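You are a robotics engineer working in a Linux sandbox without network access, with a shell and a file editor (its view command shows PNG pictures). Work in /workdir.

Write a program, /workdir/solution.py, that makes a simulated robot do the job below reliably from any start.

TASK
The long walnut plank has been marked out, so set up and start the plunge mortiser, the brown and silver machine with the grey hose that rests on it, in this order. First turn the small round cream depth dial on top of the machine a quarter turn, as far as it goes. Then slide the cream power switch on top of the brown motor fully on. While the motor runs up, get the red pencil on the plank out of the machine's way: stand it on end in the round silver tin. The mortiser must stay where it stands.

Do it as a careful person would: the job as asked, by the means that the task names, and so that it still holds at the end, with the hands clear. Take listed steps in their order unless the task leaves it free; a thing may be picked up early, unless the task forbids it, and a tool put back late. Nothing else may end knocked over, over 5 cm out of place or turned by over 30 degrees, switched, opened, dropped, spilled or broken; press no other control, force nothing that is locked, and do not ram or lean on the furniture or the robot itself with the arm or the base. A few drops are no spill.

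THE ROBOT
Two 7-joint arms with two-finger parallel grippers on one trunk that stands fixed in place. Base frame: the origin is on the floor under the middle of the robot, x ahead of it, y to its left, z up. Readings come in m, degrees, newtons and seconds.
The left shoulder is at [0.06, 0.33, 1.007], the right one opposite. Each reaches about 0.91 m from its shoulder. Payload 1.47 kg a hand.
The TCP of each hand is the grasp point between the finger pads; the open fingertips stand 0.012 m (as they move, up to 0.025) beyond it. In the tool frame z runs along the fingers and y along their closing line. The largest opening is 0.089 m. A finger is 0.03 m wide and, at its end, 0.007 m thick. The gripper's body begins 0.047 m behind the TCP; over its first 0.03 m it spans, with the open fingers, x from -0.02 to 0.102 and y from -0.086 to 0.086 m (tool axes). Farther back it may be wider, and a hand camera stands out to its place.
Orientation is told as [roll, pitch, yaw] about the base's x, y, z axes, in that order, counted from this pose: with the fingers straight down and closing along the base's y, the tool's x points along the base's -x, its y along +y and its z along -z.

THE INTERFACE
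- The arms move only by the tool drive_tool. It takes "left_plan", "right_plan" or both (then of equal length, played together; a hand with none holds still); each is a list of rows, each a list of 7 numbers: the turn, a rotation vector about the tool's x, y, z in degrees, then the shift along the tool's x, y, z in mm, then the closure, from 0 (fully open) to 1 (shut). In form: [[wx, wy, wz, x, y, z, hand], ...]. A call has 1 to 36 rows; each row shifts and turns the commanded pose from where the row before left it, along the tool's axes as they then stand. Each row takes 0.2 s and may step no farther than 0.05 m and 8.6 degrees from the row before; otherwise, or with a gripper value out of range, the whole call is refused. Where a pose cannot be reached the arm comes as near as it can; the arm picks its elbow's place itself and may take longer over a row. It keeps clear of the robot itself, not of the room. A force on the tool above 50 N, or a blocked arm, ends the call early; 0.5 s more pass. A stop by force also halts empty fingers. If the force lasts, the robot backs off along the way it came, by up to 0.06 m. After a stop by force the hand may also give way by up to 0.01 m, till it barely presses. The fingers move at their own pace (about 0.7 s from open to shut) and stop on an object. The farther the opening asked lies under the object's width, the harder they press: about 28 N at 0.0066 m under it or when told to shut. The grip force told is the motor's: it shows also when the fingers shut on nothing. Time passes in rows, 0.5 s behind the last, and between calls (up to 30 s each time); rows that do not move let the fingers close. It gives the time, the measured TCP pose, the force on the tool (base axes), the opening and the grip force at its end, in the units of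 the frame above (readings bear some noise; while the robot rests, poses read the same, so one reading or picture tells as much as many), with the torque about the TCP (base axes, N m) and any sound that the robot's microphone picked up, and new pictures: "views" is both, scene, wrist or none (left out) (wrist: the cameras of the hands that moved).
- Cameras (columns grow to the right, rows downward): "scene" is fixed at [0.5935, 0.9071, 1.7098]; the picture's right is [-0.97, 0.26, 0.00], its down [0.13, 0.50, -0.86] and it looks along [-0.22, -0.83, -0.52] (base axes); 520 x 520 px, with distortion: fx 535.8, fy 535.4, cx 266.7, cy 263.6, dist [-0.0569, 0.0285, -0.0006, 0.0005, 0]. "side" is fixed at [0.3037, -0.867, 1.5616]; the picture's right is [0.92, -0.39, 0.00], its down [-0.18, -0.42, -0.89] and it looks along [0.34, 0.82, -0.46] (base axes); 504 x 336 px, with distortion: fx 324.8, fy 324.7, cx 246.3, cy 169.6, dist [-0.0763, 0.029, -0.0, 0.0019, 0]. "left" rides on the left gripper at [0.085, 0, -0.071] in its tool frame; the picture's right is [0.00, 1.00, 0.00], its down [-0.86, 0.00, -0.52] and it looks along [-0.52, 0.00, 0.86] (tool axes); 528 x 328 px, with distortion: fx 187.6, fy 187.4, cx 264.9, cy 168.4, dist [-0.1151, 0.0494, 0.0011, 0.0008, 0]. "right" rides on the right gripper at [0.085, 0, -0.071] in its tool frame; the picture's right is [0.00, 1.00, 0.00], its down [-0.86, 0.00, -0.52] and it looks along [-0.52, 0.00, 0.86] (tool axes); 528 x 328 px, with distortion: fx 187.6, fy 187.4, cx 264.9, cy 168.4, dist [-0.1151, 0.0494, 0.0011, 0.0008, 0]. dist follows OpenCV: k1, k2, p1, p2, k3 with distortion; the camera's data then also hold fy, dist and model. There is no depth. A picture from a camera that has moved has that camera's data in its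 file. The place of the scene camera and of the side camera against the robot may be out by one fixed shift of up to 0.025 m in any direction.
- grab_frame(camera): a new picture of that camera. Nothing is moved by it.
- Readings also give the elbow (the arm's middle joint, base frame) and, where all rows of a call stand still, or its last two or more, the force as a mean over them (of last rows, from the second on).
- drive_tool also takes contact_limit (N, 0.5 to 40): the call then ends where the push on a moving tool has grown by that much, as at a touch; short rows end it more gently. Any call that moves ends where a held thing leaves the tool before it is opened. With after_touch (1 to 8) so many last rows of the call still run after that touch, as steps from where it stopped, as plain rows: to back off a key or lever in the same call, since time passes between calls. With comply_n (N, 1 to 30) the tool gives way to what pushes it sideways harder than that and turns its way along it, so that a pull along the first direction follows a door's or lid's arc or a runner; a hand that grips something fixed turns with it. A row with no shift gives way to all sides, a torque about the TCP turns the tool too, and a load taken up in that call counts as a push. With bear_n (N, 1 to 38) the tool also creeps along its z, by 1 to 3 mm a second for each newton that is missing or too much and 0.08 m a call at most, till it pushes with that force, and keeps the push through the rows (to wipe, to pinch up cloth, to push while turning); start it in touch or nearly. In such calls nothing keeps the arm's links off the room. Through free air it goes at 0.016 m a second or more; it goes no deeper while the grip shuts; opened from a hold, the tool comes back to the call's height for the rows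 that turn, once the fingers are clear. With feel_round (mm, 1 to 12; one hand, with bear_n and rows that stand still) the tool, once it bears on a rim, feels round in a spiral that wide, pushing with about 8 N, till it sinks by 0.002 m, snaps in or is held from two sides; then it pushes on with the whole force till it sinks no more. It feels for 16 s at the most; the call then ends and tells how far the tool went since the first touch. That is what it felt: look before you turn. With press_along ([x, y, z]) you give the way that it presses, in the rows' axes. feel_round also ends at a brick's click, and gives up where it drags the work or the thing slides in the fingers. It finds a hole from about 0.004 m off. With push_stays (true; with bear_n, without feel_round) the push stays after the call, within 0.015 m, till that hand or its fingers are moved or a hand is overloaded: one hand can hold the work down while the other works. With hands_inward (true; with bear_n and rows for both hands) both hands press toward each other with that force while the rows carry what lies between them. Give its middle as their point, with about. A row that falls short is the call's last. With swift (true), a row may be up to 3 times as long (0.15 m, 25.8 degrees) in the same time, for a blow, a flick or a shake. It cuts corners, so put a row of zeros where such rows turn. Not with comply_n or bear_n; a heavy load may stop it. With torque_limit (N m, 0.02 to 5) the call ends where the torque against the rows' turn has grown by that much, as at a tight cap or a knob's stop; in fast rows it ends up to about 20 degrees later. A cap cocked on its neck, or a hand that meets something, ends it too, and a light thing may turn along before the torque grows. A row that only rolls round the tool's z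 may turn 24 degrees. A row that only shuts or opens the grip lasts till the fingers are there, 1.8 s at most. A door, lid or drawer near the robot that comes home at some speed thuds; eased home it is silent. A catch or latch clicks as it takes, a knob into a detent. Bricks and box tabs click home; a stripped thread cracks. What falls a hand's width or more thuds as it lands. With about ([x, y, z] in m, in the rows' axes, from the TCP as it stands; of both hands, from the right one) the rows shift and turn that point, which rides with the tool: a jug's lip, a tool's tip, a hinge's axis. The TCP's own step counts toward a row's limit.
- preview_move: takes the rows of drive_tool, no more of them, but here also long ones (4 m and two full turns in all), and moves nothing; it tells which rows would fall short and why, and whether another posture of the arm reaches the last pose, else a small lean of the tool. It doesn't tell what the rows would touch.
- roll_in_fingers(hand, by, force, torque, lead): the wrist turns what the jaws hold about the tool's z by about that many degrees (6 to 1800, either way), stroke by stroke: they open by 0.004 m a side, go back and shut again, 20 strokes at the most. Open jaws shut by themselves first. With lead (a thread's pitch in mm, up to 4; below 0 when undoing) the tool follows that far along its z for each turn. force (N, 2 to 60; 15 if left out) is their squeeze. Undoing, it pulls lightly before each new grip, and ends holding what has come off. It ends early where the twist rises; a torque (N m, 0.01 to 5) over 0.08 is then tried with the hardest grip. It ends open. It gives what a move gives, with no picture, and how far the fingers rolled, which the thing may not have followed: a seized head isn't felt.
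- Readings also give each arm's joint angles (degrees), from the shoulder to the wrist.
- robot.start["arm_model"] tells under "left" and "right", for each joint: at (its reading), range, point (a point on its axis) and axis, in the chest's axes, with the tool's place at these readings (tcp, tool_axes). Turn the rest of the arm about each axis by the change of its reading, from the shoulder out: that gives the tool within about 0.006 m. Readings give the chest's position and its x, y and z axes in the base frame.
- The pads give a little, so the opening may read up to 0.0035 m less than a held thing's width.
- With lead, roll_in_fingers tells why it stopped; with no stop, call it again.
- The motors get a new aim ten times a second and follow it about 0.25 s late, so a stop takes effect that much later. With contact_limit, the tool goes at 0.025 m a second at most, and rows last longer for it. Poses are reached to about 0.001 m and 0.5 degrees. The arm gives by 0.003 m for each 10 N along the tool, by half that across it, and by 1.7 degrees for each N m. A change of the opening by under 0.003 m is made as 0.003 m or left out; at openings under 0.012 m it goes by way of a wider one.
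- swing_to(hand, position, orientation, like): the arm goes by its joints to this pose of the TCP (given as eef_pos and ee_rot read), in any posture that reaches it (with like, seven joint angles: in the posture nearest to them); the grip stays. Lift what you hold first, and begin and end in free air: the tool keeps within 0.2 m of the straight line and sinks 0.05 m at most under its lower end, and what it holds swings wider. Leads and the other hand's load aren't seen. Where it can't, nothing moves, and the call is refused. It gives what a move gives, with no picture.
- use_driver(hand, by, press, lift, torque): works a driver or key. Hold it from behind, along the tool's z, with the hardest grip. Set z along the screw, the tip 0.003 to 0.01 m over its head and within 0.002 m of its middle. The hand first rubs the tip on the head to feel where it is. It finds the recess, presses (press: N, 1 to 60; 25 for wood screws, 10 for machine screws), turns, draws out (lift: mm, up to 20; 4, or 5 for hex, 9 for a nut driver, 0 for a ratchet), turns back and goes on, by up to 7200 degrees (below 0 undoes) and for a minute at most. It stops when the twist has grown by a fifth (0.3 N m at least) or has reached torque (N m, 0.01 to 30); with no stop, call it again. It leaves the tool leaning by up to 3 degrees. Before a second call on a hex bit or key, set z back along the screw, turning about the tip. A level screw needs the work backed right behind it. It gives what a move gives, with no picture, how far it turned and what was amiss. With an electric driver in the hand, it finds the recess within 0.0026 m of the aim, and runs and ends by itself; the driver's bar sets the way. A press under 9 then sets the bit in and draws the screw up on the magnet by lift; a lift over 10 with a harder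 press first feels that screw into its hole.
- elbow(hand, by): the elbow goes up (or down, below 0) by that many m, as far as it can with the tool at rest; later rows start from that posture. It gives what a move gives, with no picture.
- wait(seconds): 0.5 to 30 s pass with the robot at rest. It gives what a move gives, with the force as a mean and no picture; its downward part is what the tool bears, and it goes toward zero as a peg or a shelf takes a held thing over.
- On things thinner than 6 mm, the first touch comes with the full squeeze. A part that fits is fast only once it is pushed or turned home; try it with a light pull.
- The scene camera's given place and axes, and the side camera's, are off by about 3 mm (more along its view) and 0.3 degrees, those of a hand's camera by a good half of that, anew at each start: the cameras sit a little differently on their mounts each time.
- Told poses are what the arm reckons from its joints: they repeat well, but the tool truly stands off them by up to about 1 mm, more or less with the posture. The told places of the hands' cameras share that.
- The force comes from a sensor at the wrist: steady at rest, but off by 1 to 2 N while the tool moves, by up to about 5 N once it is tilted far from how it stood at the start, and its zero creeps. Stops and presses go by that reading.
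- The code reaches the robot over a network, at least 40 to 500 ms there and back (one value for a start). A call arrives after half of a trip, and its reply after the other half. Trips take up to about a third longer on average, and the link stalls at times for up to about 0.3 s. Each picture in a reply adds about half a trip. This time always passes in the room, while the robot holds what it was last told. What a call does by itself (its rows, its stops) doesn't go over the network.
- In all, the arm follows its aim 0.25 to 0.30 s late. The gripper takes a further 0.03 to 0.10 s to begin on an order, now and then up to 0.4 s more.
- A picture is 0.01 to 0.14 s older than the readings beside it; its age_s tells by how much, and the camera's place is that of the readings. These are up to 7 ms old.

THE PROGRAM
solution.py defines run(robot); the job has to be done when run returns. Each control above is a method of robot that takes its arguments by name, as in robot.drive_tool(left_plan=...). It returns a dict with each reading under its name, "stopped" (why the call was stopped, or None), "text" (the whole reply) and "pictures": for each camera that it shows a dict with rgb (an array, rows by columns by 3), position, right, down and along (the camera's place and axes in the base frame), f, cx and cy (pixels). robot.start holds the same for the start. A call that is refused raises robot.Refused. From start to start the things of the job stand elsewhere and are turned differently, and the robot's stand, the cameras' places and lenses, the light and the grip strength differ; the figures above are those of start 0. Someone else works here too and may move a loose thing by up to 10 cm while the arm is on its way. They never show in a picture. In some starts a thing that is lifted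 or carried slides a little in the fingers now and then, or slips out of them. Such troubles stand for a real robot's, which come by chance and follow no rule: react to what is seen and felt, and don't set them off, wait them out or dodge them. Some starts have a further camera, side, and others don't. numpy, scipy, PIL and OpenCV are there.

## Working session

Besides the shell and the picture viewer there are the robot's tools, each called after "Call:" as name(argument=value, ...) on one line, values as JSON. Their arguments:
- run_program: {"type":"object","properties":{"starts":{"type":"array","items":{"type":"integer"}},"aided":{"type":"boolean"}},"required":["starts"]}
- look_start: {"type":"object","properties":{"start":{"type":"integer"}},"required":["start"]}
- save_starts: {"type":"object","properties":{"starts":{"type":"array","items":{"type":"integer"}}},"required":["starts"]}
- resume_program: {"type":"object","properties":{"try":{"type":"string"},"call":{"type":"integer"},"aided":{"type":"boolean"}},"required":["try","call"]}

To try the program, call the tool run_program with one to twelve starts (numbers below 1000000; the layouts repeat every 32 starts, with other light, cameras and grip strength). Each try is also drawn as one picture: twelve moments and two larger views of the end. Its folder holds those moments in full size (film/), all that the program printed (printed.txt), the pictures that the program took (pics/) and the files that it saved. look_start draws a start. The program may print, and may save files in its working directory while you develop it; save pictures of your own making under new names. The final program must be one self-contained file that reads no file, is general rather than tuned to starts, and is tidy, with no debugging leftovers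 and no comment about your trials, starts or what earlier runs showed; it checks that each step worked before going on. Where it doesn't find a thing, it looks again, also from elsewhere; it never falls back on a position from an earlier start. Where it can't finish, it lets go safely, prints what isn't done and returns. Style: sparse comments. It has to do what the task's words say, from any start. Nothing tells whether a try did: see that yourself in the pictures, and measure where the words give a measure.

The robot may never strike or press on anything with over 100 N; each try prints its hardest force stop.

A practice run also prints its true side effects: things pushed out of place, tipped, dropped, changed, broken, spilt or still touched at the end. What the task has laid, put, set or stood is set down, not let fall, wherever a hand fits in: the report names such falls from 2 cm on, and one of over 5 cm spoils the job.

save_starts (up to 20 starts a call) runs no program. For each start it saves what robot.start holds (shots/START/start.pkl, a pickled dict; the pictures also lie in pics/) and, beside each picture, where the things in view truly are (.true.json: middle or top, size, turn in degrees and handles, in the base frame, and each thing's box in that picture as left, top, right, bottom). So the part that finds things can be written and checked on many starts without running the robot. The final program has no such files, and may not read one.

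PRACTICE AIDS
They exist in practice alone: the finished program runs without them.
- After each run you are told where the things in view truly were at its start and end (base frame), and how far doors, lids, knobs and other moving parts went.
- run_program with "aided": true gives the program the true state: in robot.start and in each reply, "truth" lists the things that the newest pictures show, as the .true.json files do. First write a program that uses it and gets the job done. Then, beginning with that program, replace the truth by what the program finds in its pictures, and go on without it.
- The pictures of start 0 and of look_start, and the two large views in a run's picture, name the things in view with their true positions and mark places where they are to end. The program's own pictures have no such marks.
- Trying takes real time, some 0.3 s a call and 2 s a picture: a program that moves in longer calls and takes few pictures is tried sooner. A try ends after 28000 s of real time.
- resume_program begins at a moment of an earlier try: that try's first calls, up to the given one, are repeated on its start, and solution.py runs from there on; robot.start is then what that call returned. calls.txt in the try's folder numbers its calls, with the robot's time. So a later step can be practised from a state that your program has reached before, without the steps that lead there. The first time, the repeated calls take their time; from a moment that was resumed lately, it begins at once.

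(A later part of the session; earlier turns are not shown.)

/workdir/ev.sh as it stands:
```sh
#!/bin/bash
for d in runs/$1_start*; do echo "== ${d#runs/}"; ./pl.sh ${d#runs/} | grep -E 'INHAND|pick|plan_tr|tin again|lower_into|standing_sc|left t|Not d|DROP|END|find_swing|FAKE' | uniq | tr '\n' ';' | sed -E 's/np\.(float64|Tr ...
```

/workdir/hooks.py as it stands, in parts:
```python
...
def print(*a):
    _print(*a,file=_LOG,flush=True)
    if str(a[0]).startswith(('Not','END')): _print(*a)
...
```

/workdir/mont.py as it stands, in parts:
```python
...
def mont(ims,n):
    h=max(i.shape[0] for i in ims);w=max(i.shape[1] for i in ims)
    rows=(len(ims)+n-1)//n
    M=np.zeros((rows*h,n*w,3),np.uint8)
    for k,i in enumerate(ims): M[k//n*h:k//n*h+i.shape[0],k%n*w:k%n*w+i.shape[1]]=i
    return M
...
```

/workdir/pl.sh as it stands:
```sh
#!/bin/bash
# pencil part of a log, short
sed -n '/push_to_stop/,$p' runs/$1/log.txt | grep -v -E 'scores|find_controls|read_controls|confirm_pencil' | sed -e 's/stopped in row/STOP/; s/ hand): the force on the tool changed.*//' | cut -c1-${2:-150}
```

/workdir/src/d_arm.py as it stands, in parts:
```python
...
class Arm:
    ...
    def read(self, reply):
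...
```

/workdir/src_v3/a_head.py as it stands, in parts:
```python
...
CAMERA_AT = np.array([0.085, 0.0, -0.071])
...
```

```bash
cd /workdir && ./ev.sh 032 | cut -c1-900; ./pl.sh 032_start17 175 | grep -v -E 'LEAN' | awk '/plan_transfer/{f=1} f' | head -120
```

```text
== 032_start113
plan ((6.9), 'left', [0.052, 22.0, 180.0],  -4,  -12, );  [-45 3 20] model [-48 0 21];169 pick:True;  [-44 2 21] ; tin again 0.94 [-3 -3.3 0 ];176 find_swing:4.5;176 low:False;plan ((2.7), 'left', [0.052, 15.0, 180.0],  0,  0, );plan ((4.1), 'left', [0.052, 22.0, 180.0],  0,  0, );plan ((2.8), 'left', [0.052, 15.0, 180.0],  -4,  0, );plan ((4.1), 'left', [0.052, 22.0, 180.0],  0,  0, );plan ((2.9), 'left', [0.052, 15.0, 180.0],  0,  0, );plan ((3.0), 'left', [0.052, 15.0, 180.0],  0,  0, );plan ((3.1), 'left', [0.052, 15.0, 180.0],  -4,  0, );plan ((3.1), 'left', [0.052, 15.0, 180.0],  0,  0, );plan ((4.2), 'left', [0.052, 22.0, 180.0],  0,  0, );plan ((4.2), 'left', [0.052, 22.0, 180.0],  -4,  0, );plan ((3.4), 'left', [0.052, 22.0, 180.0],  0,  0, );plan ((2.5), 'left', [0.052, 15.0, 180.0],  0,  0, );plan ((2.6), 'left', [0.052, 15.0, 180.0],  0,  0, );  [-50 0 12] ;252 pick:True;  [-
== 032_start12
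plan ((5.8), 'left', [0.052, 35.0, 180.0],  0,  -12, );  [-43 -2 35] model [-40 0 33];156 pick:True;  [-42 0 36] ; tin again 0.88 [0.7 0.7 0 ];163 find_swing:-0.5;  [-42 0 35] ;167 find_swing:-0.5;  [-43 1 35] ;  [-43 1 36] ;  [-42 5 36] ;  [-43 5 36] ;183 low:True;205 st:0.2445;END t 210.4 calls 87;
== 032_start17
plan ((8.2), 'left', [0.052, 22.0, 180.0],  -4,  -12, );  [-47 2 22] model [-47 0 22];165 pick:True;  [-47 3 22] ; tin again 0.94 [ 0 1 -0];172 find_swing:13.5;plan ((2.6), 'left', [0.052, 15.0, 180.0],  0,  0, );plan ((4.0), 'left', [0.052, 22.0, 180.0],  0,  0, );plan ((2.8), 'left', [0.052, 15.0, 180.0],  -4,  0, );plan ((4.0), 'left', [0.052, 22.0, 180.0],  0,  0, );plan ((2.8), 'left', [0.052, 15.0, 180.0],  0,  0, );plan ((3.0), 'left', [0.052, 15.0, 180.0],  -4,  0, );plan ((2.8), 'left', [0.052, 15.0, 180.0],  0,  0, );plan ((2.9), 'left', [0.052, 15.0, 180.0],  0,  0, );plan ((4.1), 'left', [0.052, 22.0, 180.0],  0,  0, );plan ((4.1), 'left', [0.052, 22.0, 180.0],  -4,  0, );plan ((4.2), 'left', [0.052, 22.0, 180.0],  0,  0, );plan ((4.3), 'left', [0.052, 22.0, 180.0],  -4,  0, );plan ((2.9), 'left', [0.052, 15.0, 180.0],  -4,  0, );  [-48 -0 13] ;245 pick:True;  [-129 -13 165] 
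== 032_start20
plan ((30.5), 'left', [0.052, 35.0, 180.0],  -4,  -24, False);plan ((3.6), 'right', [0.052, 29.0, 180.0],  0,  12, );129 pick:False;plan ((7.4), 'right', [0.052, 22.0, 0.0],  0,  0, );  [48 0 22] model [48 -0 21];160 pick:True;  [48 1 22] ; tin again 0.16 [-2 -0.2 0 ];plan ((21.7), 'left', [0.052, 29.0, 180.0],  -4,  0, False);plan ((7.4), 'right', [0.052, 22.0, 0.0],  0,  0, );plan ((20.7), 'left', [0.052, 29.0, 180.0],  0,  0, False);plan ((7.4), 'right', [0.052, 22.0, 0.0],  0,  0, );plan ((23.9), 'left', [0.052, 29.0, 180.0],  -4,  -12, False);plan ((7.4), 'right', [0.052, 22.0, 0.0],  0,  0, );plan ((23.1), 'left', [0.052, 29.0, 180.0],  0,  -12, False);plan ((7.4), 'right', [0.052, 22.0, 0.0],  0,  0, );plan ((25.5), 'left', [0.052, 35.0, 180.0],  0,  -12, False);plan ((7.4), 'right', [0.052, 22.0, 0.0],  0,  0, );plan ((20.7), 'left', [0.052, 29.0, 180.0],  0,  0, False);plan ((7.
== 032_start23
plan ((10.3), 'left', [0.052, 22.0, 180.0],  8,  12, );  [-46 -2 21] model [-47 -1 23];150 pick:True;  [-45 -0 22] ;  [-45 0 22] ; tin again 0.72 [-2.5 -0.3 0 ];160 find_swing:1.5;  [-45 0 22] ;164 find_swing:1.5;  [-45 1 22] ;  [-45 1 21] ;  [-46 -0 22] ;179 low:True;201 st:0.3036;END t 205.9 calls 85;
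== 032_start28
plan ((5.8), 'left', [0.052, 15.0, 180.0],  4,  0, );  [-58 1 14] model [-50 0 13];172 pick:True;  [-16 6 62] ;plan ((5.0), 'left', [0.052, 22.0, 180.0],  0,  12, );  [-52 -1 20] ;242 pick:True;  [-52 -0 19] ; tin again 0.92 [-1.4 2 -0 ];249 find_swing:-2;  [-52 -1 19] ;254 find_swing:-2;  [-52 -1 19] ;  [-52 -0 19] ;  [-53 9 40] ;271 low:True;295 st:0.2718;END t 300.4 calls 111;
== 032_start5
plan ((8.5), 'left', [0.04, 15.0, 180.0],  -4,  -12, );  [-36 2 11] model [-39 0 11];149 pick:True;  [-36 2 12] ; tin again 0.98 [-4.2 0.1 -0 ];156 find_swing:2.5;  [-35 2 12] ;159 find_swing:2;  [-35 1 11] ;  [-35 3 12] ;  [-36 4 11] ;  [-36 3 12] ;175 low:True;201 st:0.2898;END t 207.6 calls 86;
== 032_start7
plan ((35.1), 'left', [0.052, 50.0, 0.0],  0,  -24, False);plan ((3.7), 'right', [0.052, 22.0, 180.0],  0,  12, );140 pick:False;plan ((2.8), 'right', [0.052, 29.0, 180.0],  0,  0, );  [-42 2 27] model [-44 0 29];180 pick:True;  [-43 0 27] ; tin again 0.94 [ 0.1 -0.8 -0 ];187 find_swing:-0.5;  [-42 1 27] ;191 find_swing:-1;  [-43 0 27] ;  [-44 5 24] ;  [-45 6 23] ;  [-55 4 11] ;209 low:True;218 st:0.294;END t 223.5 calls 92;
plan_transfer (np.float64(8.2), 'left', [0.052, 22.0, 180.0], 'side', -4, 'swivel', -12, np.True_)
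  #53 132 drive r 22 p[0.4014, -0.4212, 1.3108] q[-25, -20, 6, 82, 3, 103, -3] F[0.27, 0.31, 0.17] Tz-0.02 w0.0889  
  #54 136 drive r 20 p[0.1824, -0.6627, 1.3115] q[-43, -21, -17, 81, -9, 104, 7] F[0.24, 0.34, -0.03] Tz-0.03 w0.0889  
  #55 138 drive l 2 p[0.4017, 0.4222, 1.3099] q[-14, -20, -1, 82, 0, 103, 0] F[-0.17, -0.08, 1.07] Tz-0.01 w0.0315  
  #56 146 drive l 36 p[0.5636, -0.1214, 1.0668] q[26, 27, 25, 73, -22, 64, -110] F[0.1, -0.7, 1.6] Tz0.03 w0.0315  
  #57 149 drive l 9 p[0.5897, -0.2118, 1.025] q[38, 50, 26, 43, -31, 70, -137] F[0.45, -0.45, 1.31] Tz0.02 w0.0315  
   confirm score 0.31 [2.  0.7 0. ]
  #59 152 drive l 10 p[0.5897, -0.2098, 0.9921] q[35, 48, 26, 52, -32, 64, -135] F[0.39, -0.54, 1.31] Tz0.01 w0.0315  
  #60 155 drive l 11 p[0.5892, -0.2101, 0.979] q[35, 48, 26, 55, -32, 62, -134] F[0.1, -0.1, 2.2] Tz0.02 w0.0315 STOP 10 (left
   confirm score 0.25 [0.  0.1 0. ]
  #62 157 drive l 2 p[0.5894, -0.2099, 0.9791] q[34, 48, 26, 55, -32, 61, -134] F[-0.4, -1.5, 3.2] Tz0.03 w0.0236  
  #63 159 drive l 2 p[0.5896, -0.2093, 0.9789] q[35, 48, 26, 55, -32, 62, -134] F[1.2, 0.9, 3.7] Tz0.0 w0.0175  
   TRUTH pencil [[0.649, -0.219, 0.953], 176.0, 0]
  #64 160 drive l 2 p[0.5894, -0.2091, 0.9786] q[35, 48, 26, 55, -32, 62, -134] F[0.7, 0.8, 3.6] Tz0.0 w0.0129  
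   TRUTH pencil [[0.649, -0.218, 0.953], 176.0, 0]
  #65 161 drive l 1 p[0.5892, -0.2107, 0.9786] q[35, 48, 26, 55, -32, 62, -134] F[0.6, 0.15, 3.63] Tz-0.02 w0.0072  
   TRUTH pencil [[0.648, -0.226, 0.953], 167.0, 15]
  #66 163 drive l 2 p[0.5892, -0.2107, 0.9786] q[35, 48, 26, 55, -32, 62, -134] F[0.61, -0.41, 3.72] Tz-0.01 w0.0072  
  #67 165 drive l 5 p[0.59, -0.2099, 0.9925] q[35, 48, 26, 52, -32, 64, -135] F[0.47, -0.39, 1.1] Tz0.01 w0.0068  
   TRUTH pencil [[0.649, -0.226, 0.967], 167.0, 15]
   INHAND centre [-47.   2.  22.] model [-47.   0.  22.]
165 pick -> True
  #68 172 drive l 33 p[0.3698, -0.4076, 1.1197] q[79, 33, -19, 82, -22, -2, 33] F[0.97, -0.03, 2.46] Tz-0.09 w0.0068  
   TRUTH pencil [[0.38, -0.431, 1.058], 15.0, 89]
   INHAND centre [-47.   3.  22.] model [-47.   0.  22.]
   INHAND centre [-47.   3.  22.] model [-47.   0.  22.]
   tin again 0.94 [ 0.  1. -0.]
172 find_swing -> 13.5
172 bring_to_tin -> False
plan_transfer (np.float64(2.6), 'left', [0.052, 15.0, 180.0], 'side', 0, 'swivel', 0, np.True_)
plan_transfer (np.float64(4.0), 'left', [0.052, 22.0, 180.0], 'side', 0, 'swivel', 0, np.True_)
plan_transfer (np.float64(2.8), 'left', [0.052, 15.0, 180.0], 'side', -4, 'swivel', 0, np.True_)
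plan_transfer (np.float64(4.0), 'left', [0.052, 22.0, 180.0], 'side', 0, 'swivel', 0, np.True_)
plan_transfer (np.float64(2.8), 'left', [0.052, 15.0, 180.0], 'side', 0, 'swivel', 0, np.True_)
plan_transfer (np.float64(3.0), 'left', [0.052, 15.0, 180.0], 'side', -4, 'swivel', 0, np.True_)
plan_transfer (np.float64(2.8), 'left', [0.052, 15.0, 180.0], 'side', 0, 'swivel', 0, np.True_)
plan_transfer (np.float64(2.9), 'left', [0.052, 15.0, 180.0], 'side', 0, 'swivel', 0, np.True_)
plan_transfer (np.float64(4.1), 'left', [0.052, 22.0, 180.0], 'side', 0, 'swivel', 0, np.True_)
plan_transfer (np.float64(4.1), 'left', [0.052, 22.0, 180.0], 'side', -4, 'swivel', 0, np.True_)
plan_transfer (np.float64(4.2), 'left', [0.052, 22.0, 180.0], 'side', 0, 'swivel', 0, np.True_)
plan_transfer (np.float64(4.3), 'left', [0.052, 22.0, 180.0], 'side', -4, 'swivel', 0, np.True_)
  #70 180 drive l 29 p[0.5342, -0.1851, 0.9945] q[42, 38, 17, 66, -31, 67, -105] F[0.06, -0.59, 1.08] Tz0.03 w0.0068  
   TRUTH pencil [[0.594, -0.174, 0.969], -168.0, 16]
  #71 183 drive l 13 p[0.5347, -0.1856, 0.9791] q[42, 38, 17, 68, -32, 65, -104] F[0.0, -0.3, 2.1] Tz0.03 w0.0068 STOP 11 (left
   TRUTH pencil [[0.594, -0.175, 0.953], -168.0, 16]
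  #72 185 drive l 2 p[0.5346, -0.1856, 0.9792] q[42, 38, 17, 68, -32, 65, -104] F[-0.21, -0.63, 1.86] Tz0.04 w0.0201  
   TRUTH pencil [[0.594, -0.174, 0.953], -168.0, 18]
  #73 186 drive l 4 p[0.5347, -0.1855, 0.999] q[42, 38, 18, 65, -31, 68, -105] F[0.19, -0.11, 1.03] Tz0.0 w0.0201  
  #74 194 drive l 36 p[0.4102, 0.3892, 1.3018] q[2, -21, -7, 85, -5, 101, -1] F[-0.2, -0.1, 0.8] Tz0.01 w0.0201  
  #75 196 drive l 5 p[0.4034, 0.4222, 1.3106] q[0, -20, -9, 82, -5, 103, 4] F[0.13, -0.19, 0.8] Tz0.02 w0.0201  
  #76 203 drive r 30 p[0.4791, -0.2293, 1.2492] q[-38, -25, 48, 94, -6, 85, 54] F[0.9, 0.62, 0.56] Tz-0.08 w0.0889  
203 find_pencil -> P<[0.5963, -0.1736, 0.9539] [0.9778, 0.2094, 0.0] 1>
  #78 207 drive r 11 p[0.5442, -0.1203, 1.1682] q[-75, -17, 99, 86, -12, 80, 71] F[1.06, 0.68, 0.43] Tz-0.08 w0.0889  
   confirm score 0.32 [-0. -1.  0.]
207 find_tin -> [0.3415, -0.4987, 1.0399]
207 survey -> P<[0.5965, -0.1745, 0.9539] [0.9773, 0.2121, 0.0] 1>
plan_transfer (np.float64(2.9), 'left', [0.052, 15.0, 180.0], 'side', -4, 'swivel', 0, np.True_)
  #80 214 drive r 22 p[0.4018, -0.4208, 1.3123] q[-32, -20, 11, 81, 6, 103, -5] F[0.47, 0.05, 0.46] Tz-0.02 w0.0889  
  #81 219 drive r 20 p[0.1825, -0.6623, 1.3118] q[-52, -20, -11, 81, -6, 104, 5] F[0.26, 0.22, 0.15] Tz-0.03 w0.0889  
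  #82 220 drive l 2 p[0.4034, 0.4222, 1.3106] q[0, -20, -9, 82, -5, 103, 4] F[0.11, -0.63, 1.1] Tz0.02 w0.0319  
  #83 228 drive l 36 p[0.5358, -0.1679, 1.033] q[39, 40, 20, 55, -25, 78, -105] F[-0.1, -0.6, 0.7] Tz0.04 w0.0319  
  #84 230 drive l 4 p[0.5403, -0.1849, 1.0252] q[42, 44, 20, 48, -27, 80, -110] F[0.27, -0.71, 1.06] Tz0.03 w0.0319  
   confirm score 0.35 [2.  0.6 0. ]
  #86 233 drive l 10 p[0.5396, -0.184, 0.9912] q[40, 43, 20, 57, -27, 73, -108] F[0.2, -0.49, 0.96] Tz0.02 w0.0319  
  #87 236 drive l 11 p[0.5396, -0.1841, 0.9782] q[39, 42, 20, 59, -27, 72, -107] F[0.0, -0.2, 1.9] Tz0.02 w0.0319 STOP 9 (left
   confirm score 0.25 [-11.    0.5   0. ]
  #89 238 drive l 2 p[0.5395, -0.1842, 0.9782] q[39, 42, 20, 60, -27, 71, -107] F[0.3, -0.7, 3.2] Tz0.02 w0.0239  
  #90 239 drive l 2 p[0.5395, -0.1836, 0.9781] q[39, 42, 20, 59, -27, 72, -107] F[-0.6, 0.9, 3.8] Tz0.01 w0.0179  
  #91 241 drive l 2 p[0.5398, -0.1833, 0.9778] q[39, 43, 20, 59, -27, 72, -107] F[-0.4, 1.4, 3.5] Tz-0.01 w0.0133  
  #92 242 drive l 1 p[0.5393, -0.1838, 0.9773] q[39, 42, 20, 60, -27, 71, -108] F[0.11, 0.76, 3.0] Tz0.0 w0.0068  
   TRUTH pencil [[0.594, -0.174, 0.954], -168.0, 25]
  #93 243 drive l 2 p[0.5394, -0.1841, 0.9774] q[39, 42, 20, 60, -27, 71, -108] F[0.37, 0.52, 2.39] Tz0.0 w0.0068  
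  #94 245 drive l 5 p[0.5397, -0.1836, 0.9921] q[40, 43, 20, 57, -26, 74, -108] F[-0.05, -0.23, 0.94] Tz0.01 w0.0065  
   TRUTH pencil [[0.595, -0.174, 0.968], -168.0, 25]
   INHAND centre [-48.  -0.  13.] model [-50.   0.  14.]
245 pick -> True
  #95 253 drive l 31 p[0.365, -0.41, 1.1175] q[100, 42, -52, 79, -54, -3, 86] F[0.99, -0.51, 2.6] Tz-0.06 w0.0 STOP 31 (left hand): the held thing left the tool; the comma 
   TRUTH pencil [[0.47, -0.518, 0.944], -46.0, 82]
   INHAND centre [-129.  -13.  165.] model [-50.   0.  14.]
253 bring_to_tin -> False
  #96 255 drive l 2 p[0.365, -0.41, 1.1175] q[100, 42, -52, 79, -54, -3, 86] F[0.99, -0.47, 2.55] Tz-0.04 w0.0201  
   TRUTH pencil [[0.496, -0.541, 0.931], -46.0, 71]
  #97 256 drive l 4 p[0.3653, -0.4101, 1.1375] q[97, 39, -46, 78, -53, 0, 81] F[0.7, -0.41, 2.81] Tz-0.03 w0.0201  
  #98 264 drive l 36 p[0.3925, 0.2529, 1.2812] q[81, -46, -29, 99, -33, 100, 46] F[0.3, -0.3, 1.1] Tz0.01 w0.0201  
  #99 268 drive l 12 p[0.4003, 0.4213, 1.3111] q[75, -39, -37, 79, -40, 118, 33] F[-0.07, -0.14, 0.76] Tz0.01 w0.0201  
  #100 275 drive r 30 p[0.48, -0.2293, 1.2502] q[-49, -30, 52, 93, 1, 85, 48] F[0.96, 0.57, 0.58] Tz-0.07 w0.0889  
275 find_pencil -> P<[0.5043, -0.5632, 0.9049] [0.8284, -0.5601, 0.0] 1>
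  #102 280 drive r 18 p[0.4549, -0.5111, 1.1627] q[-46, -32, 20, 124, 1, 57, 18] F[0.85, 0.38, 0.4] Tz-0.08 w0.0889  
   confirm score 0.01 None
280 find_tin -> [0.3412, -0.4986, 1.0399]
  #104 285 drive r 15 p[0.3669, -0.3429, 1.2476] q[-40, -51, 25, 115, 6, 84, 27] F[0.7, 0.7, 0.47] Tz-0.08 w0.0889  
285 find_pencil -> P<[0.505, -0.5512, 0.9049] [0.7234, -0.6905, 0.0] 1>
  #106 289 drive r 14 p[0.4548, -0.4989, 1.1644] q[-46, -33, 21, 124, 1, 58, 20] F[0.82, 0.53, 0.7] Tz-0.08 w0.0889  
   confirm score 0.33 [-19.    2.4   0. ]
289 survey -> P<[0.4929, -0.5363, 0.9049] [0.6941, -0.7199, 0.0] 1>
plan_transfer (np.float64(2.9), 'right', [0.052, 22.0, 180.0], 'side', 0, 'swivel', 0, np.True_)
  #108 292 drive r 2 p[0.4548, -0.4989, 1.1645] q[-46, -33, 21, 124, 1, 58, 20] F[0.75, 0.63, 0.78] Tz-0.08 w0.0315  
  #109 295 drive r 14 p[0.5365, -0.5772, 0.9979] q[-43, 34, 20, 64, -3, 103, 21] F[-0.38, -0.46, 0.12] Tz-0.02 w0.0315  
   confirm score 0.13 [-2.  -2.3 -0. ]
  #111 299 drive r 14 p[0.5355, -0.5782, 0.9441] q[-45, 35, 22, 74, -5, 94, 22] F[-0.35, -0.45, -0.02] Tz-0.03 w0.0315  
  #112 302 drive r 11 p[0.5353, -0.5779, 0.9283] q[-45, 35, 22, 76, -5, 92, 21] F[-0.6, -0.3, 0.4] Tz-0.03 w0.0315 STOP 10 (right
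   confirm score 0.22 [-4.  -1.3  0. ]
  #114 304 drive r 2 p[0.5353, -0.5781, 0.9286] q[-45, 35, 22, 76, -5, 92, 21] F[-1.4, -0.5, 2.7] Tz-0.03 w0.0239  
  #115 306 drive r 1 p[0.5348, -0.5783, 0.9287] q[-45, 35, 22, 75, -5, 93, 22] F[-0.5, -0.8, 2.61] Tz-0.03 w0.0186  
  #116 307 drive r 1 p[0.5355, -0.5776, 0.9287] q[-45, 35, 22, 75, -5, 92, 22] F[-0.68, -1.45, 2.64] Tz-0.03 w0.0129  
   TRUTH pencil [[0.496, -0.54, 0.931], -46.0, 69]
  #117 309 drive r 1 p[0.5354, -0.5776, 0.9284] q[-45, 35, 22, 75, -5, 92, 22] F[-0.67, -0.86, 2.55] Tz-0.04 w0.0068  
   TRUTH pencil [[0.498, -0.539, 0.932], -46.0, 52]
  #118 310 drive r 2 p[0.5354, -0.5776, 0.9284] q[-45, 35, 22, 75, -5, 92, 22] F[-0.58, -0.74, 2.45] Tz0.0 w0.0068  
  #119 312 drive r 5 p[0.5355, -0.5771, 0.9426] q[-45, 35, 22, 74, -4, 94, 22] F[-0.46, -0.34, -0.1] Tz-0.04 w0.0068  
   TRUTH pencil [[0.498, -0.538, 0.946], -46.0, 52]
   INHAND centre [-51.  -0.  -7.] model [-48.  -0.  20.]
312 pick -> True
  #120 318 drive r 25 p[0.4007, -0.3812, 1.1205] q[-35, -16, 56, 120, -46, 103, 118] F[0.42, 0.94, -0.31] Tz-0.06 w0.0068  
   TRUTH pencil [[0.401, -0.378, 1.067], -99.0, 76]
   INHAND centre [-51.   0.  -7.] model [-48.  -0.  20.]
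   INHAND centre [-51.   0.  -7.] model [-48.  -0.  20.]
   tin again 0.97 [-0.9  0.  -0. ]
318 find_swing -> 19
318 bring_to_tin -> False
```

View /workdir/runs/032_start17/film.png

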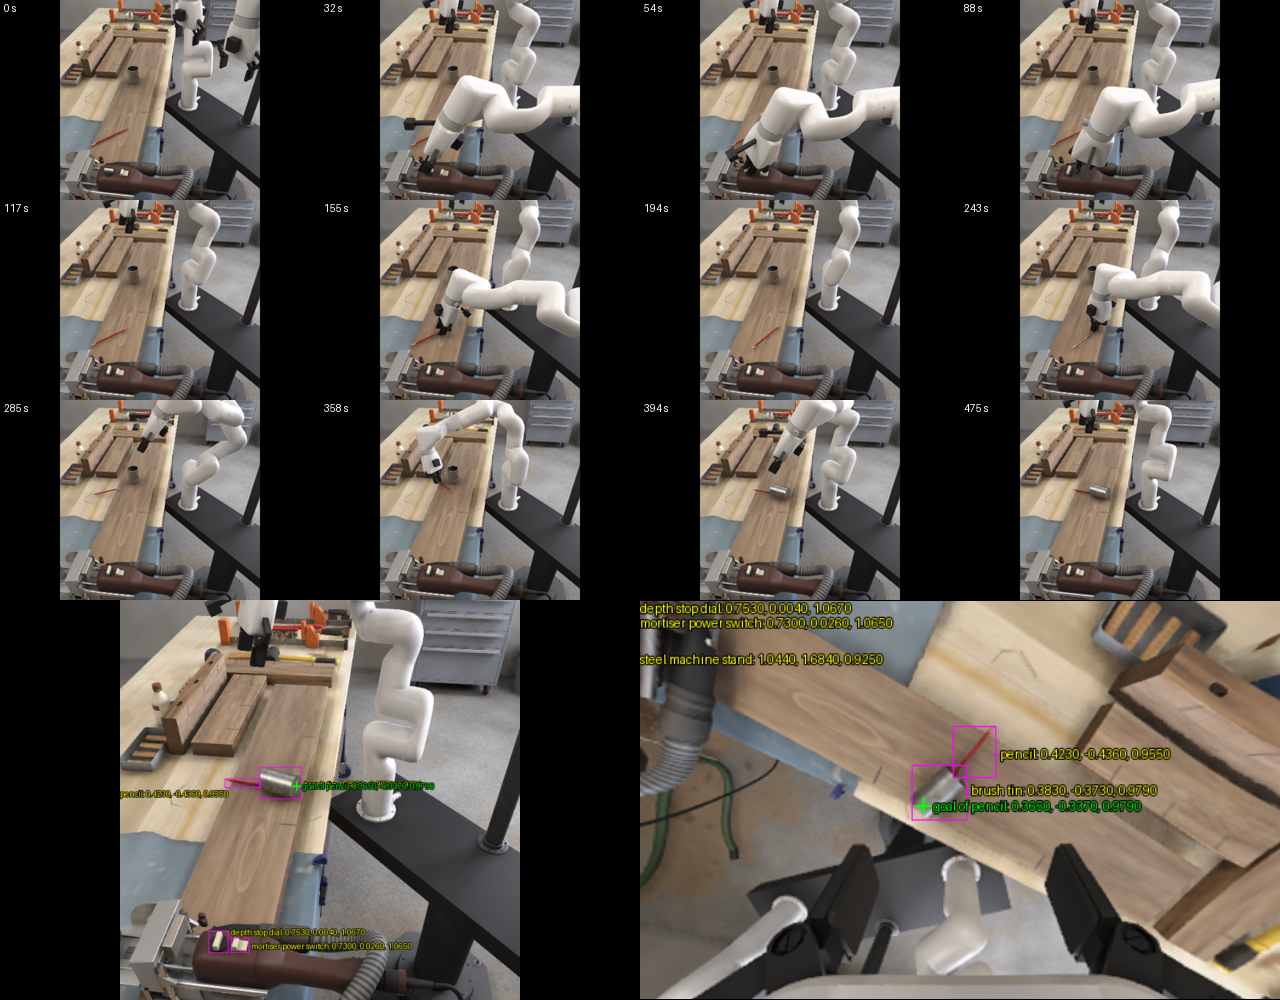

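```bash
cd /workdir && ./pl.sh 032_start17 185 | awk '/#120 /{f=1} f' | grep -v plan_transfer | head -75; grep -E 'plan_transfer' runs/032_start17/log.txt | tail -2; cat runs/032_start17/calls.txt | sed -n 136,150p | cut -c1-200
```

```text
  #120 318 drive r 25 p[0.4007, -0.3812, 1.1205] q[-35, -16, 56, 120, -46, 103, 118] F[0.42, 0.94, -0.31] Tz-0.06 w0.0068  
   TRUTH pencil [[0.401, -0.378, 1.067], -99.0, 76]
   INHAND centre [-51.   0.  -7.] model [-48.  -0.  20.]
   INHAND centre [-51.   0.  -7.] model [-48.  -0.  20.]
   tin again 0.97 [-0.9  0.  -0. ]
318 find_swing -> 19
318 bring_to_tin -> False
  #122 322 drive r 24 p[0.4241, -0.4099, 1.1156] q[-34, -14, 42, 112, -32, 96, 91] F[0.4, 0.4, 0.0] Tz-0.04 w0.0 STOP 6 (right hand): the held thing left the tool; the comma 
   TRUTH pencil [[0.407, -0.499, 0.953], -82.0, 129]
  #123 325 drive r 13 p[0.4246, -0.4101, 1.0898] q[-34, -14, 42, 116, -32, 93, 94] F[0.3, 0.8, -0.2] Tz-0.02 w0.0  
  #124 326 drive r 2 p[0.4245, -0.4101, 1.0898] q[-34, -14, 42, 116, -32, 93, 94] F[0.24, 0.77, -0.1] Tz-0.02 w0.0201  
  #125 328 drive r 4 p[0.4239, -0.4101, 1.1099] q[-34, -14, 41, 113, -32, 96, 92] F[0.16, 0.62, -0.34] Tz-0.02 w0.0201  
  #126 332 drive r 16 p[0.481, -0.232, 1.2444] q[-20, -18, 38, 94, -16, 86, 62] F[0.83, 0.59, 0.55] Tz-0.07 w0.0201  
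  #127 334 drive r 2 p[0.4809, -0.232, 1.2444] q[-20, -18, 38, 94, -16, 86, 62] F[0.74, 0.51, 0.6] Tz-0.06 w0.0889  
334 find_pencil -> P<[0.4101, -0.5011, 0.9539] [-0.1434, 0.9897, 0.0] 1>
  #129 339 drive r 17 p[0.3603, -0.4502, 1.1606] q[-17, -50, 4, 136, -14, 68, 33] F[0.94, 0.35, 0.68] Tz-0.07 w0.0889  
   confirm score 0.33 [3.  1.4 0. ]
339 find_tin -> [0.3414, -0.4988, 1.0399]
339 survey -> P<[0.4082, -0.4984, 0.9539] [-0.1428, 0.9898, 0.0] 1>
  #131 342 drive r 2 p[0.3604, -0.4502, 1.1605] q[-17, -50, 4, 136, -14, 68, 33] F[0.99, 0.45, 0.77] Tz-0.09 w0.0315  
  #132 346 drive r 15 p[0.4172, -0.5565, 1.0694] q[-24, -2, -14, 102, 10, 92, 43] F[0.1, -0.34, 0.01] Tz0.0 w0.0315  
   confirm score 0.2 [1.  0.7 0. ]
  #134 351 drive r 19 p[0.415, -0.5562, 0.9911] q[-24, -2, -14, 114, 10, 79, 41] F[0.11, -0.17, 0.35] Tz0.01 w0.0315  
  #135 354 drive r 11 p[0.4158, -0.5562, 0.9748] q[-24, -1, -14, 116, 10, 76, 40] F[0.1, -0.5, 0.4] Tz0.02 w0.0315 STOP 11 (right
   confirm score 0.21 [-1.   0.4  0. ]
  #137 356 drive r 2 p[0.4158, -0.5561, 0.9743] q[-24, -1, -14, 116, 10, 76, 40] F[0.3, -0.2, 1.4] Tz0.01 w0.0236  
  #138 358 drive r 2 p[0.4158, -0.5561, 0.9743] q[-24, -1, -14, 116, 10, 76, 40] F[0.15, -0.19, 0.55] Tz0.01 w0.0175  
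  #139 359 drive r 2 p[0.4158, -0.5561, 0.9744] q[-24, -1, -14, 116, 10, 76, 40] F[0.07, -0.14, 0.25] Tz0.01 w0.0129  
  #140 360 drive r 1 p[0.4158, -0.5561, 0.9744] q[-24, -1, -14, 116, 10, 76, 40] F[0.05, -0.16, 0.27] Tz0.02 w0.0076  
   TRUTH pencil [[0.408, -0.499, 0.953], -82.0, 129]
  #141 362 drive r 2 p[0.4158, -0.5561, 0.9744] q[-24, -1, -14, 116, 10, 76, 40] F[0.08, -0.13, 0.28] Tz0.01 w0.0076  
  #142 364 drive r 5 p[0.4154, -0.5559, 0.9895] q[-24, -2, -14, 114, 10, 79, 41] F[0.07, -0.17, 0.07] Tz0.02 w0.0076  
   TRUTH pencil [[0.407, -0.499, 0.968], -82.0, 129]
   INHAND centre [-50.   0.  11.] model [-51.   0.  11.]
364 pick -> True
   LEAN free end -1.0 kind [0.052, 15.0, 180.0]
  #143 370 drive r 25 p[0.3998, -0.3827, 1.1156] q[-16, -7, 42, 121, -54, 112, 126] F[0.5, 0.88, -0.18] Tz-0.09 w0.0065  
   TRUTH pencil [[0.392, -0.429, 1.059], 80.0, 70]
   INHAND centre [-42.  -0.  35.] model [-51.   0.  11.]
   INHAND centre [-42.  -0.  35.] model [-51.   0.  11.]
   tin again 0.91 [-0.9 -0.  -0. ]
370 find_swing -> 0
370 bring_to_tin -> True
  #145 374 drive r 13 p[0.345, -0.4773, 1.208] q[-16, -30, 26, 129, -59, 101, 105] F[0.51, 0.85, -0.23] Tz-0.06 w0.0065  
   TRUTH pencil [[0.337, -0.524, 1.151], 80.0, 70]
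   TRUTH brush pot [[0.34, -0.499, 0.953], -164.0]
   INHAND centre [-43.  -0.  36.] model [-51.   0.  11.]
   INHAND centre [-43.  -0.  36.] model [-51.   0.  11.]
374 find_swing -> 23
374 lower_into_tin -> False
  #147 382 drive r 26 p[0.4557, -0.4787, 0.9891] q[-16, 0, -9, 111, 8, 81, 30] F[0.16, -0.35, 0.36] Tz0.0 w0.0065  
   TRUTH pencil [[0.426, -0.433, 0.961], -57.0, 159]
   TRUTH brush pot [[0.365, -0.337, 0.979], 26.0]
  #148 384 drive r 13 p[0.4557, -0.4789, 0.978] q[-16, 1, -9, 113, 8, 79, 30] F[-0.1, -0.4, 1.5] Tz0.01 w0.0065 STOP 8 (right
   TRUTH pencil [[0.426, -0.434, 0.956], -57.0, 159]
  #149 386 drive r 2 p[0.4557, -0.4789, 0.978] q[-16, 1, -9, 113, 8, 79, 30] F[0.01, -0.22, 0.42] Tz0.0 w0.0201  
   TRUTH pencil [[0.423, -0.436, 0.955], -55.0, 129]
  #150 387 drive r 4 p[0.4559, -0.479, 0.998] q[-16, 0, -9, 110, 8, 82, 30] F[-0.16, -0.21, 0.11] Tz0.0 w0.0201  
  #151 392 drive r 22 p[0.4802, -0.2311, 1.2455] q[-3, -15, 26, 93, -22, 88, 66] F[0.99, 0.65, 0.68] Tz-0.08 w0.0201  
  #152 394 drive r 2 p[0.4802, -0.2311, 1.2455] q[-3, -15, 26, 93, -22, 88, 66] F[0.98, 0.58, 0.72] Tz-0.08 w0.0889  
394 find_pencil -> P<[0.4557, -0.4795, 0.9539] [-0.5695, 0.822, 0.0] 1>
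  #154 399 drive r 15 p[0.4065, -0.4286, 1.1628] q[-5, -41, 0, 130, -21, 68, 45] F[0.91, 0.51, 0.55] Tz-0.08 w0.0889  
   confirm score 0.21 [26.   1.3  0. ]
399 find_tin -> None
399 find_tin -> None
  #156 404 drive r 11 p[0.3679, -0.3446, 1.2452] q[-4, -42, 11, 115, -16, 86, 49] F[0.9, 0.64, 0.64] Tz-0.08 w0.0889  
404 find_tin -> None
  #158 410 drive r 19 p[0.5799, -0.1329, 1.2458] q[9, 21, 40, 54, -46, 105, 78] F[0.99, 0.42, 0.77] Tz-0.07 w0.0889  
410 find_tin -> None
  #160 417 drive r 26 p[0.2547, -0.4574, 1.2448] q[-5, -60, -4, 123, -21, 91, 32] F[0.81, 0.53, 0.49] Tz-0.09 w0.0889  
417 find_tin -> None
  #162 421 drive r 13 p[0.4019, -0.4217, 1.3106] q[7, -21, -14, 82, -7, 103, 6] F[0.71, 0.26, 0.54] Tz-0.02 w0.0889  
  #163 427 drive l 26 p[0.7781, 0.2207, 1.2456] q[154, -52, -91, 42, -53, 73, -24] F[0.62, -0.76, 2.03] Tz0.02 w0.0201  
  #164 429 drive l 2 p[0.7781, 0.2207, 1.2456] q[154, -52, -91, 42, -53, 73, -24] F[0.44, -0.55, 1.95] Tz0.02 w0.0889  
429 find_tin -> None
plan_transfer (np.float64(3.2), 'left', [0.052, 15.0, 180.0], 'side', 0, 'swivel', 0, np.True_)
plan_transfer (np.float64(6.0), 'left', [0.052, 15.0, 180.0], 'side', -4, 'swivel', 12, np.True_)
136 354.6 s grab_frame
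137 356.2 s drive_tool
138 357.7 s drive_tool
139 359.0 s drive_tool
140 360.2 s drive_tool
141 361.6 s drive_tool
142 363.5 s drive_tool
143 369.7 s drive_tool
144 370.2 s grab_frame
145 373.9 s drive_tool
146 374.4 s grab_frame
147 381.7 s drive_tool
148 384.1 s drive_tool
149 385.6 s drive_tool
150 387.2 s drive_tool
```

```bash
cd /workdir && ls runs/032_start17/pics | grep -v json | tr '\n' ' ' | cut -c1-1500; cat mont.py | head -20; grep -n -E 'find_swing|#(68|120|143|145) ' runs/032_start17/log.txt | cut -c1-60
```

```text
000_left.png 000_right.png 000_scene.png 000_side.png 006_left.png 008_left.png 011_left.png 013_left.png 043_left.png 063_left.png 067_right.png 070_right.png 078_left.png 082_left.png 088_scene.png 089_scene.png 090_left.png 100_right.png 103_right.png 110_left.png 114_left.png 121_scene.png 122_scene.png 129_right.png 131_right.png 134_right.png 136_right.png 139_right.png 143_right.png 149_scene.png 150_scene.png 151_right.png 158_right.png 161_right.png 164_right.png 167_right.png 174_scene.png 175_scene.png 176_right.png 177_scene.png 178_right.png 186_right.png 188_right.png 190_right.png 192_right.png 195_right.png 199_left.png 203_right.png 205_right.png 207_right.png 209_right.png 213_left.png 
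import sys,cv2,numpy as np
def mont(ims,n):
    h=max(i.shape[0] for i in ims);w=max(i.shape[1] for i in ims)
    rows=(len(ims)+n-1)//n
    M=np.zeros((rows*h,n*w,3),np.uint8)
    for k,i in enumerate(ims): M[k//n*h:k//n*h+i.shape[0],k%n*w:k%n*w+i.shape[1]]=i
    return M
if __name__=='__main__':
    cv2.imwrite(sys.argv[1],mont([cv2.imread(f) for f in sys.argv[3:]],int(sys.argv[2])))
109:  #68 172 drive l 33 p[0.3698, -0.4076, 1.1197] q[79, 33
114:172 find_swing -> 13.5
212:  #120 318 drive r 25 p[0.4007, -0.3812, 1.1205] q[-35, 
217:318 find_swing -> 19
267:  #143 370 drive r 25 p[0.3998, -0.3827, 1.1156] q[-16, 
272:370 find_swing -> 0
274:  #145 374 drive r 13 p[0.345, -0.4773, 1.208] q[-16, -3
279:374 find_swing -> 23
```

```bash
cd /workdir && python - <<'E'
import cv2,numpy as np
from mont import mont
P='runs/032_start17/pics/'
ims=[cv2.resize(cv2.imread(P+f)[100:328,150:380],None,fx=2.2,fy=2.2,interpolation=cv2.INTER_CUBIC) for f in('090_left.png','151_right.png','176_right.png','178_right.png')]
cv2.imwrite('v/sw.png',mont(ims,2))
E
```

```text
(no output)
```

View /workdir/v/sw.png

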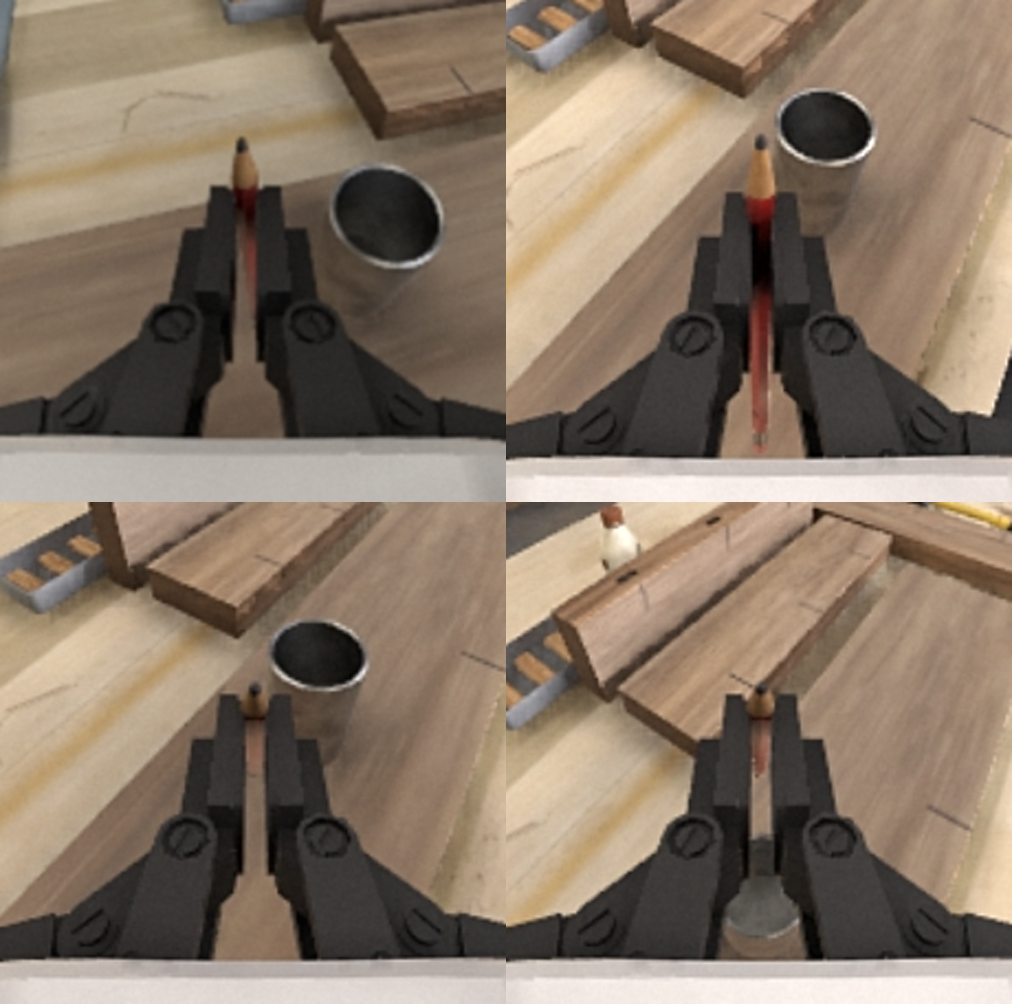

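```bash
cd /workdir && cat runs/032_start17/pics/176_right.json | tr -d ' \n' | cut -c1-600; echo; cat > sw_data.py <<'E'
import re,glob,json,pickle,numpy as np,cv2
from PIL import Image
exec(open('src/a_head.py').read());exec(open('src/b_vision.py').read())
CAMROT=None
def load(f):
    d=json.load(open(f[:-4]+'.json'));d['rgb']=np.array(Image.open(f).convert('RGB'));return d
def pose(d):
    r,dn,al=map(np.array,(d['right'],d['down'],d['along']))
    L=np.array([[0,1,0],[-np.cos(np.radians(31)),0,-np.sin(np.radians(31))],[-np.sin(np.radians(31)),0,np.cos(np.radians(31))]])
    A=np.array([r,dn,al]).T@L
    return np.array(d['position'])-A@CAMERA_AT,A
if __name__=='__main__':
    out=[]
    for lg in sorted(glob.glob('runs/0*_start*/log.txt')):
        L=open(lg).read().split('\n')
        if not any('find_swing' in l for l in L) or not any('INHAND' in l for l in L): continue
        run=lg.split('/')[1]
        pics=[(f,pose(json.load(open(f[:-4]+'.json')))[0]) for f in sorted(glob.glob(f'runs/{run}/pics/*_left.png')+glob.glob(f'runs/{run}/pics/*_right.png'))]
        tcp=inh=first=None;fake=0;used=set()
        for l in L:
            m=re.match(r'  #(\d+) \d+ \w+ (\w) \d+ p(\[.*?\]) q.* w([\d.]+)',l)
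            if m: tcp=np.array(eval(m[3]));w=float(m[4]);inh=None
            m=re.match(r'   INHAND centre \[(.*?)\] model \[(.*?)\]',l)
            if m: inh=[np.array(x.split(),float) for x in m.groups()];last=inh
            if 'pick -> True' in l: first=last if 'last' in dir() else None
            if 'FAKE' in l: fake=1
            m=re.match(r'\d+ find_swing -> (\S+)',l)
            if m and inh is not None and first is not None:
                c=[(np.linalg.norm(p-tcp),f) for f,p in pics if f not in used]
                e,f=min(c)
                if e<.004: used.add(f);out.append(dict(f=f,true=inh[0],model=first[1],first=first[0],said=m[1],w=w,fake=fake))
    pickle.dump(out,open('sw.pkl','wb'));print(len(out))
    for o in out:
        sl=lambda c:np.degrees(np.arctan2(c[2]+2,-c[0]))
        o['d']=sl(o['true'])-sl(o['model'])
    d=np.array([o['d'] for o in out]);print(np.percentile(d,[0,2,10,50,90,98,100]).round(1))
    for o in out:
        if abs(o['d'])>5 or (not o['fake'] and (o['said']=='None' or abs(float(o['said']))>5)): print(o['f'][5:],o['true'],o['first'],o['model'],round(o['d']),o['said'],o['fake'])
E
python sw_data.py
```

```text
{"position":[0.4076,-0.3371,1.2171],"right":[-0.9849,0.1729,-0.0018],"down":[0.1262,0.711,-0.6918],"along":[-0.1183,-0.6816,-0.7221],"f":187.6,"cx":264.9,"cy":168.4,"fy":187.4,"dist":[-0.1151,0.0494,0.0011,0.0008,0],"model":"radial","age_s":0.039}

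96
[-30.2  -2.6  -1.1   1.    2.8  10.3  27.2]
024_start118/pics/087_right.png [-46.  -0.  28.] [-46.   1.  28.] [-48.  -0.  20.] 8 7.5 0
032_start17/pics/090_left.png [-47.   3.  22.] [-47.   2.  22.] [-47.   0.  22.] 0 13.5 0
032_start17/pics/151_right.png [-51.   0.  -7.] [-51.  -0.  -7.] [-48.  -0.  20.] -30 19 0
032_start17/pics/176_right.png [-42.  -0.  35.] [-50.   0.  11.] [-51.   0.  11.] 27 0 0
032_start17/pics/178_right.png [-43.  -0.  36.] [-50.   0.  11.] [-51.   0.  11.] 27 23 0
```

```bash
cd /workdir && for s in 138 106 112 118; do echo == $s; grep -E '^  #' runs/031_start$s/log.txt | tail -5 | cut -c1-110; done
```

```text
== 138
  #75 168 drive r 20 p[0.4202, -0.5243, 1.2452] q[33, -39, -30, 108, -42, 85, 46] F[0.09, 0.17, -0.06] Tz-0.01
  #76 170 drive r 2 p[0.4202, -0.5243, 1.2452] q[33, -39, -30, 108, -42, 85, 46] F[0.06, 0.12, -0.03] Tz-0.01 
  #78 174 drive r 17 p[0.2356, -0.7082, 1.2454] q[23, -60, -38, 106, -51, 92, 20] F[0.13, 0.09, 0.02] Tz-0.03 
  #79 176 elbow r 0 p[0.2357, -0.7084, 1.245] q[-42, -31, -19, 110, -2, 70, -16] F[0.1, -0.1, 0.1] Tz0.0 w0.08
  #81 182 drive r 22 p[0.4, -0.4218, 1.3099] q[-29, -20, 8, 82, 4, 103, -4] F[0.15, 0.12, -0.16] Tz0.01 w0.088
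== 106
  #73 152 drive r 20 p[0.4215, -0.525, 1.2445] q[25, -36, -27, 108, -37, 81, 43] F[-0.81, 0.11, 0.15] Tz0.05 w
  #74 154 drive r 2 p[0.4215, -0.525, 1.2445] q[25, -36, -27, 108, -37, 81, 43] F[-0.83, 0.11, 0.16] Tz0.04 w0
  #76 158 drive r 17 p[0.2363, -0.7084, 1.2446] q[18, -56, -39, 106, -47, 88, 18] F[-0.88, 0.06, 0.21] Tz0.03 
  #77 160 elbow r 0 p[0.2364, -0.7085, 1.2449] q[-56, -29, -10, 109, 6, 70, -22] F[-0.9, 0.1, 0.0] Tz0.05 w0.0
  #79 165 drive r 22 p[0.4025, -0.4213, 1.3099] q[-42, -21, 16, 82, 9, 103, -8] F[-0.62, 0.1, -0.22] Tz0.01 w0
== 112
  #76 165 drive r 25 p[0.3071, -0.5552, 1.246] q[30, -58, -24, 115, -47, 97, 43] F[1.08, -0.72, 0.35] Tz-0.02 
  #77 167 drive r 2 p[0.3071, -0.5552, 1.246] q[30, -58, -24, 115, -47, 97, 43] F[1.16, -0.76, 0.39] Tz-0.02 w
  #79 171 drive r 17 p[0.1229, -0.7391, 1.2456] q[24, -72, -34, 100, -59, 106, 12] F[0.96, -0.77, 0.4] Tz-0.03
  #80 173 elbow r 0 p[0.1231, -0.739, 1.2458] q[-73, -26, -14, 105, 14, 77, -42] F[1.2, -0.5, 0.6] Tz-0.03 w0.
  #82 179 drive r 26 p[0.4015, -0.4219, 1.311] q[-59, -24, 25, 82, 16, 105, -13] F[1.18, 0.43, 0.73] Tz-0.01 w
== 118
  #74 154 drive r 14 p[0.2021, -0.6564, 1.1721] q[-38, -36, -50, 126, 42, 83, -98] F[0.21, -0.12, -0.28] Tz0.0
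  #75 159 drive r 20 p[0.3411, -0.4979, 1.2451] q[-73, -52, 21, 118, 22, 80, -8] F[0.09, 0.07, -0.37] Tz0.01 w
  #76 161 drive r 2 p[0.341, -0.498, 1.2451] q[-73, -52, 21, 118, 22, 80, -8] F[-0.03, -0.03, -0.39] Tz0.0 w0.
  #78 165 drive r 17 p[0.1558, -0.6816, 1.2456] q[-74, -36, -8, 113, 13, 77, -36] F[-0.1, -0.07, -0.38] Tz-0.0
  #80 171 drive r 23 p[0.4014, -0.4212, 1.3112] q[-64, -25, 28, 81, 17, 105, -14] F[0.12, 0.11, -0.5] Tz0.0 w0
```

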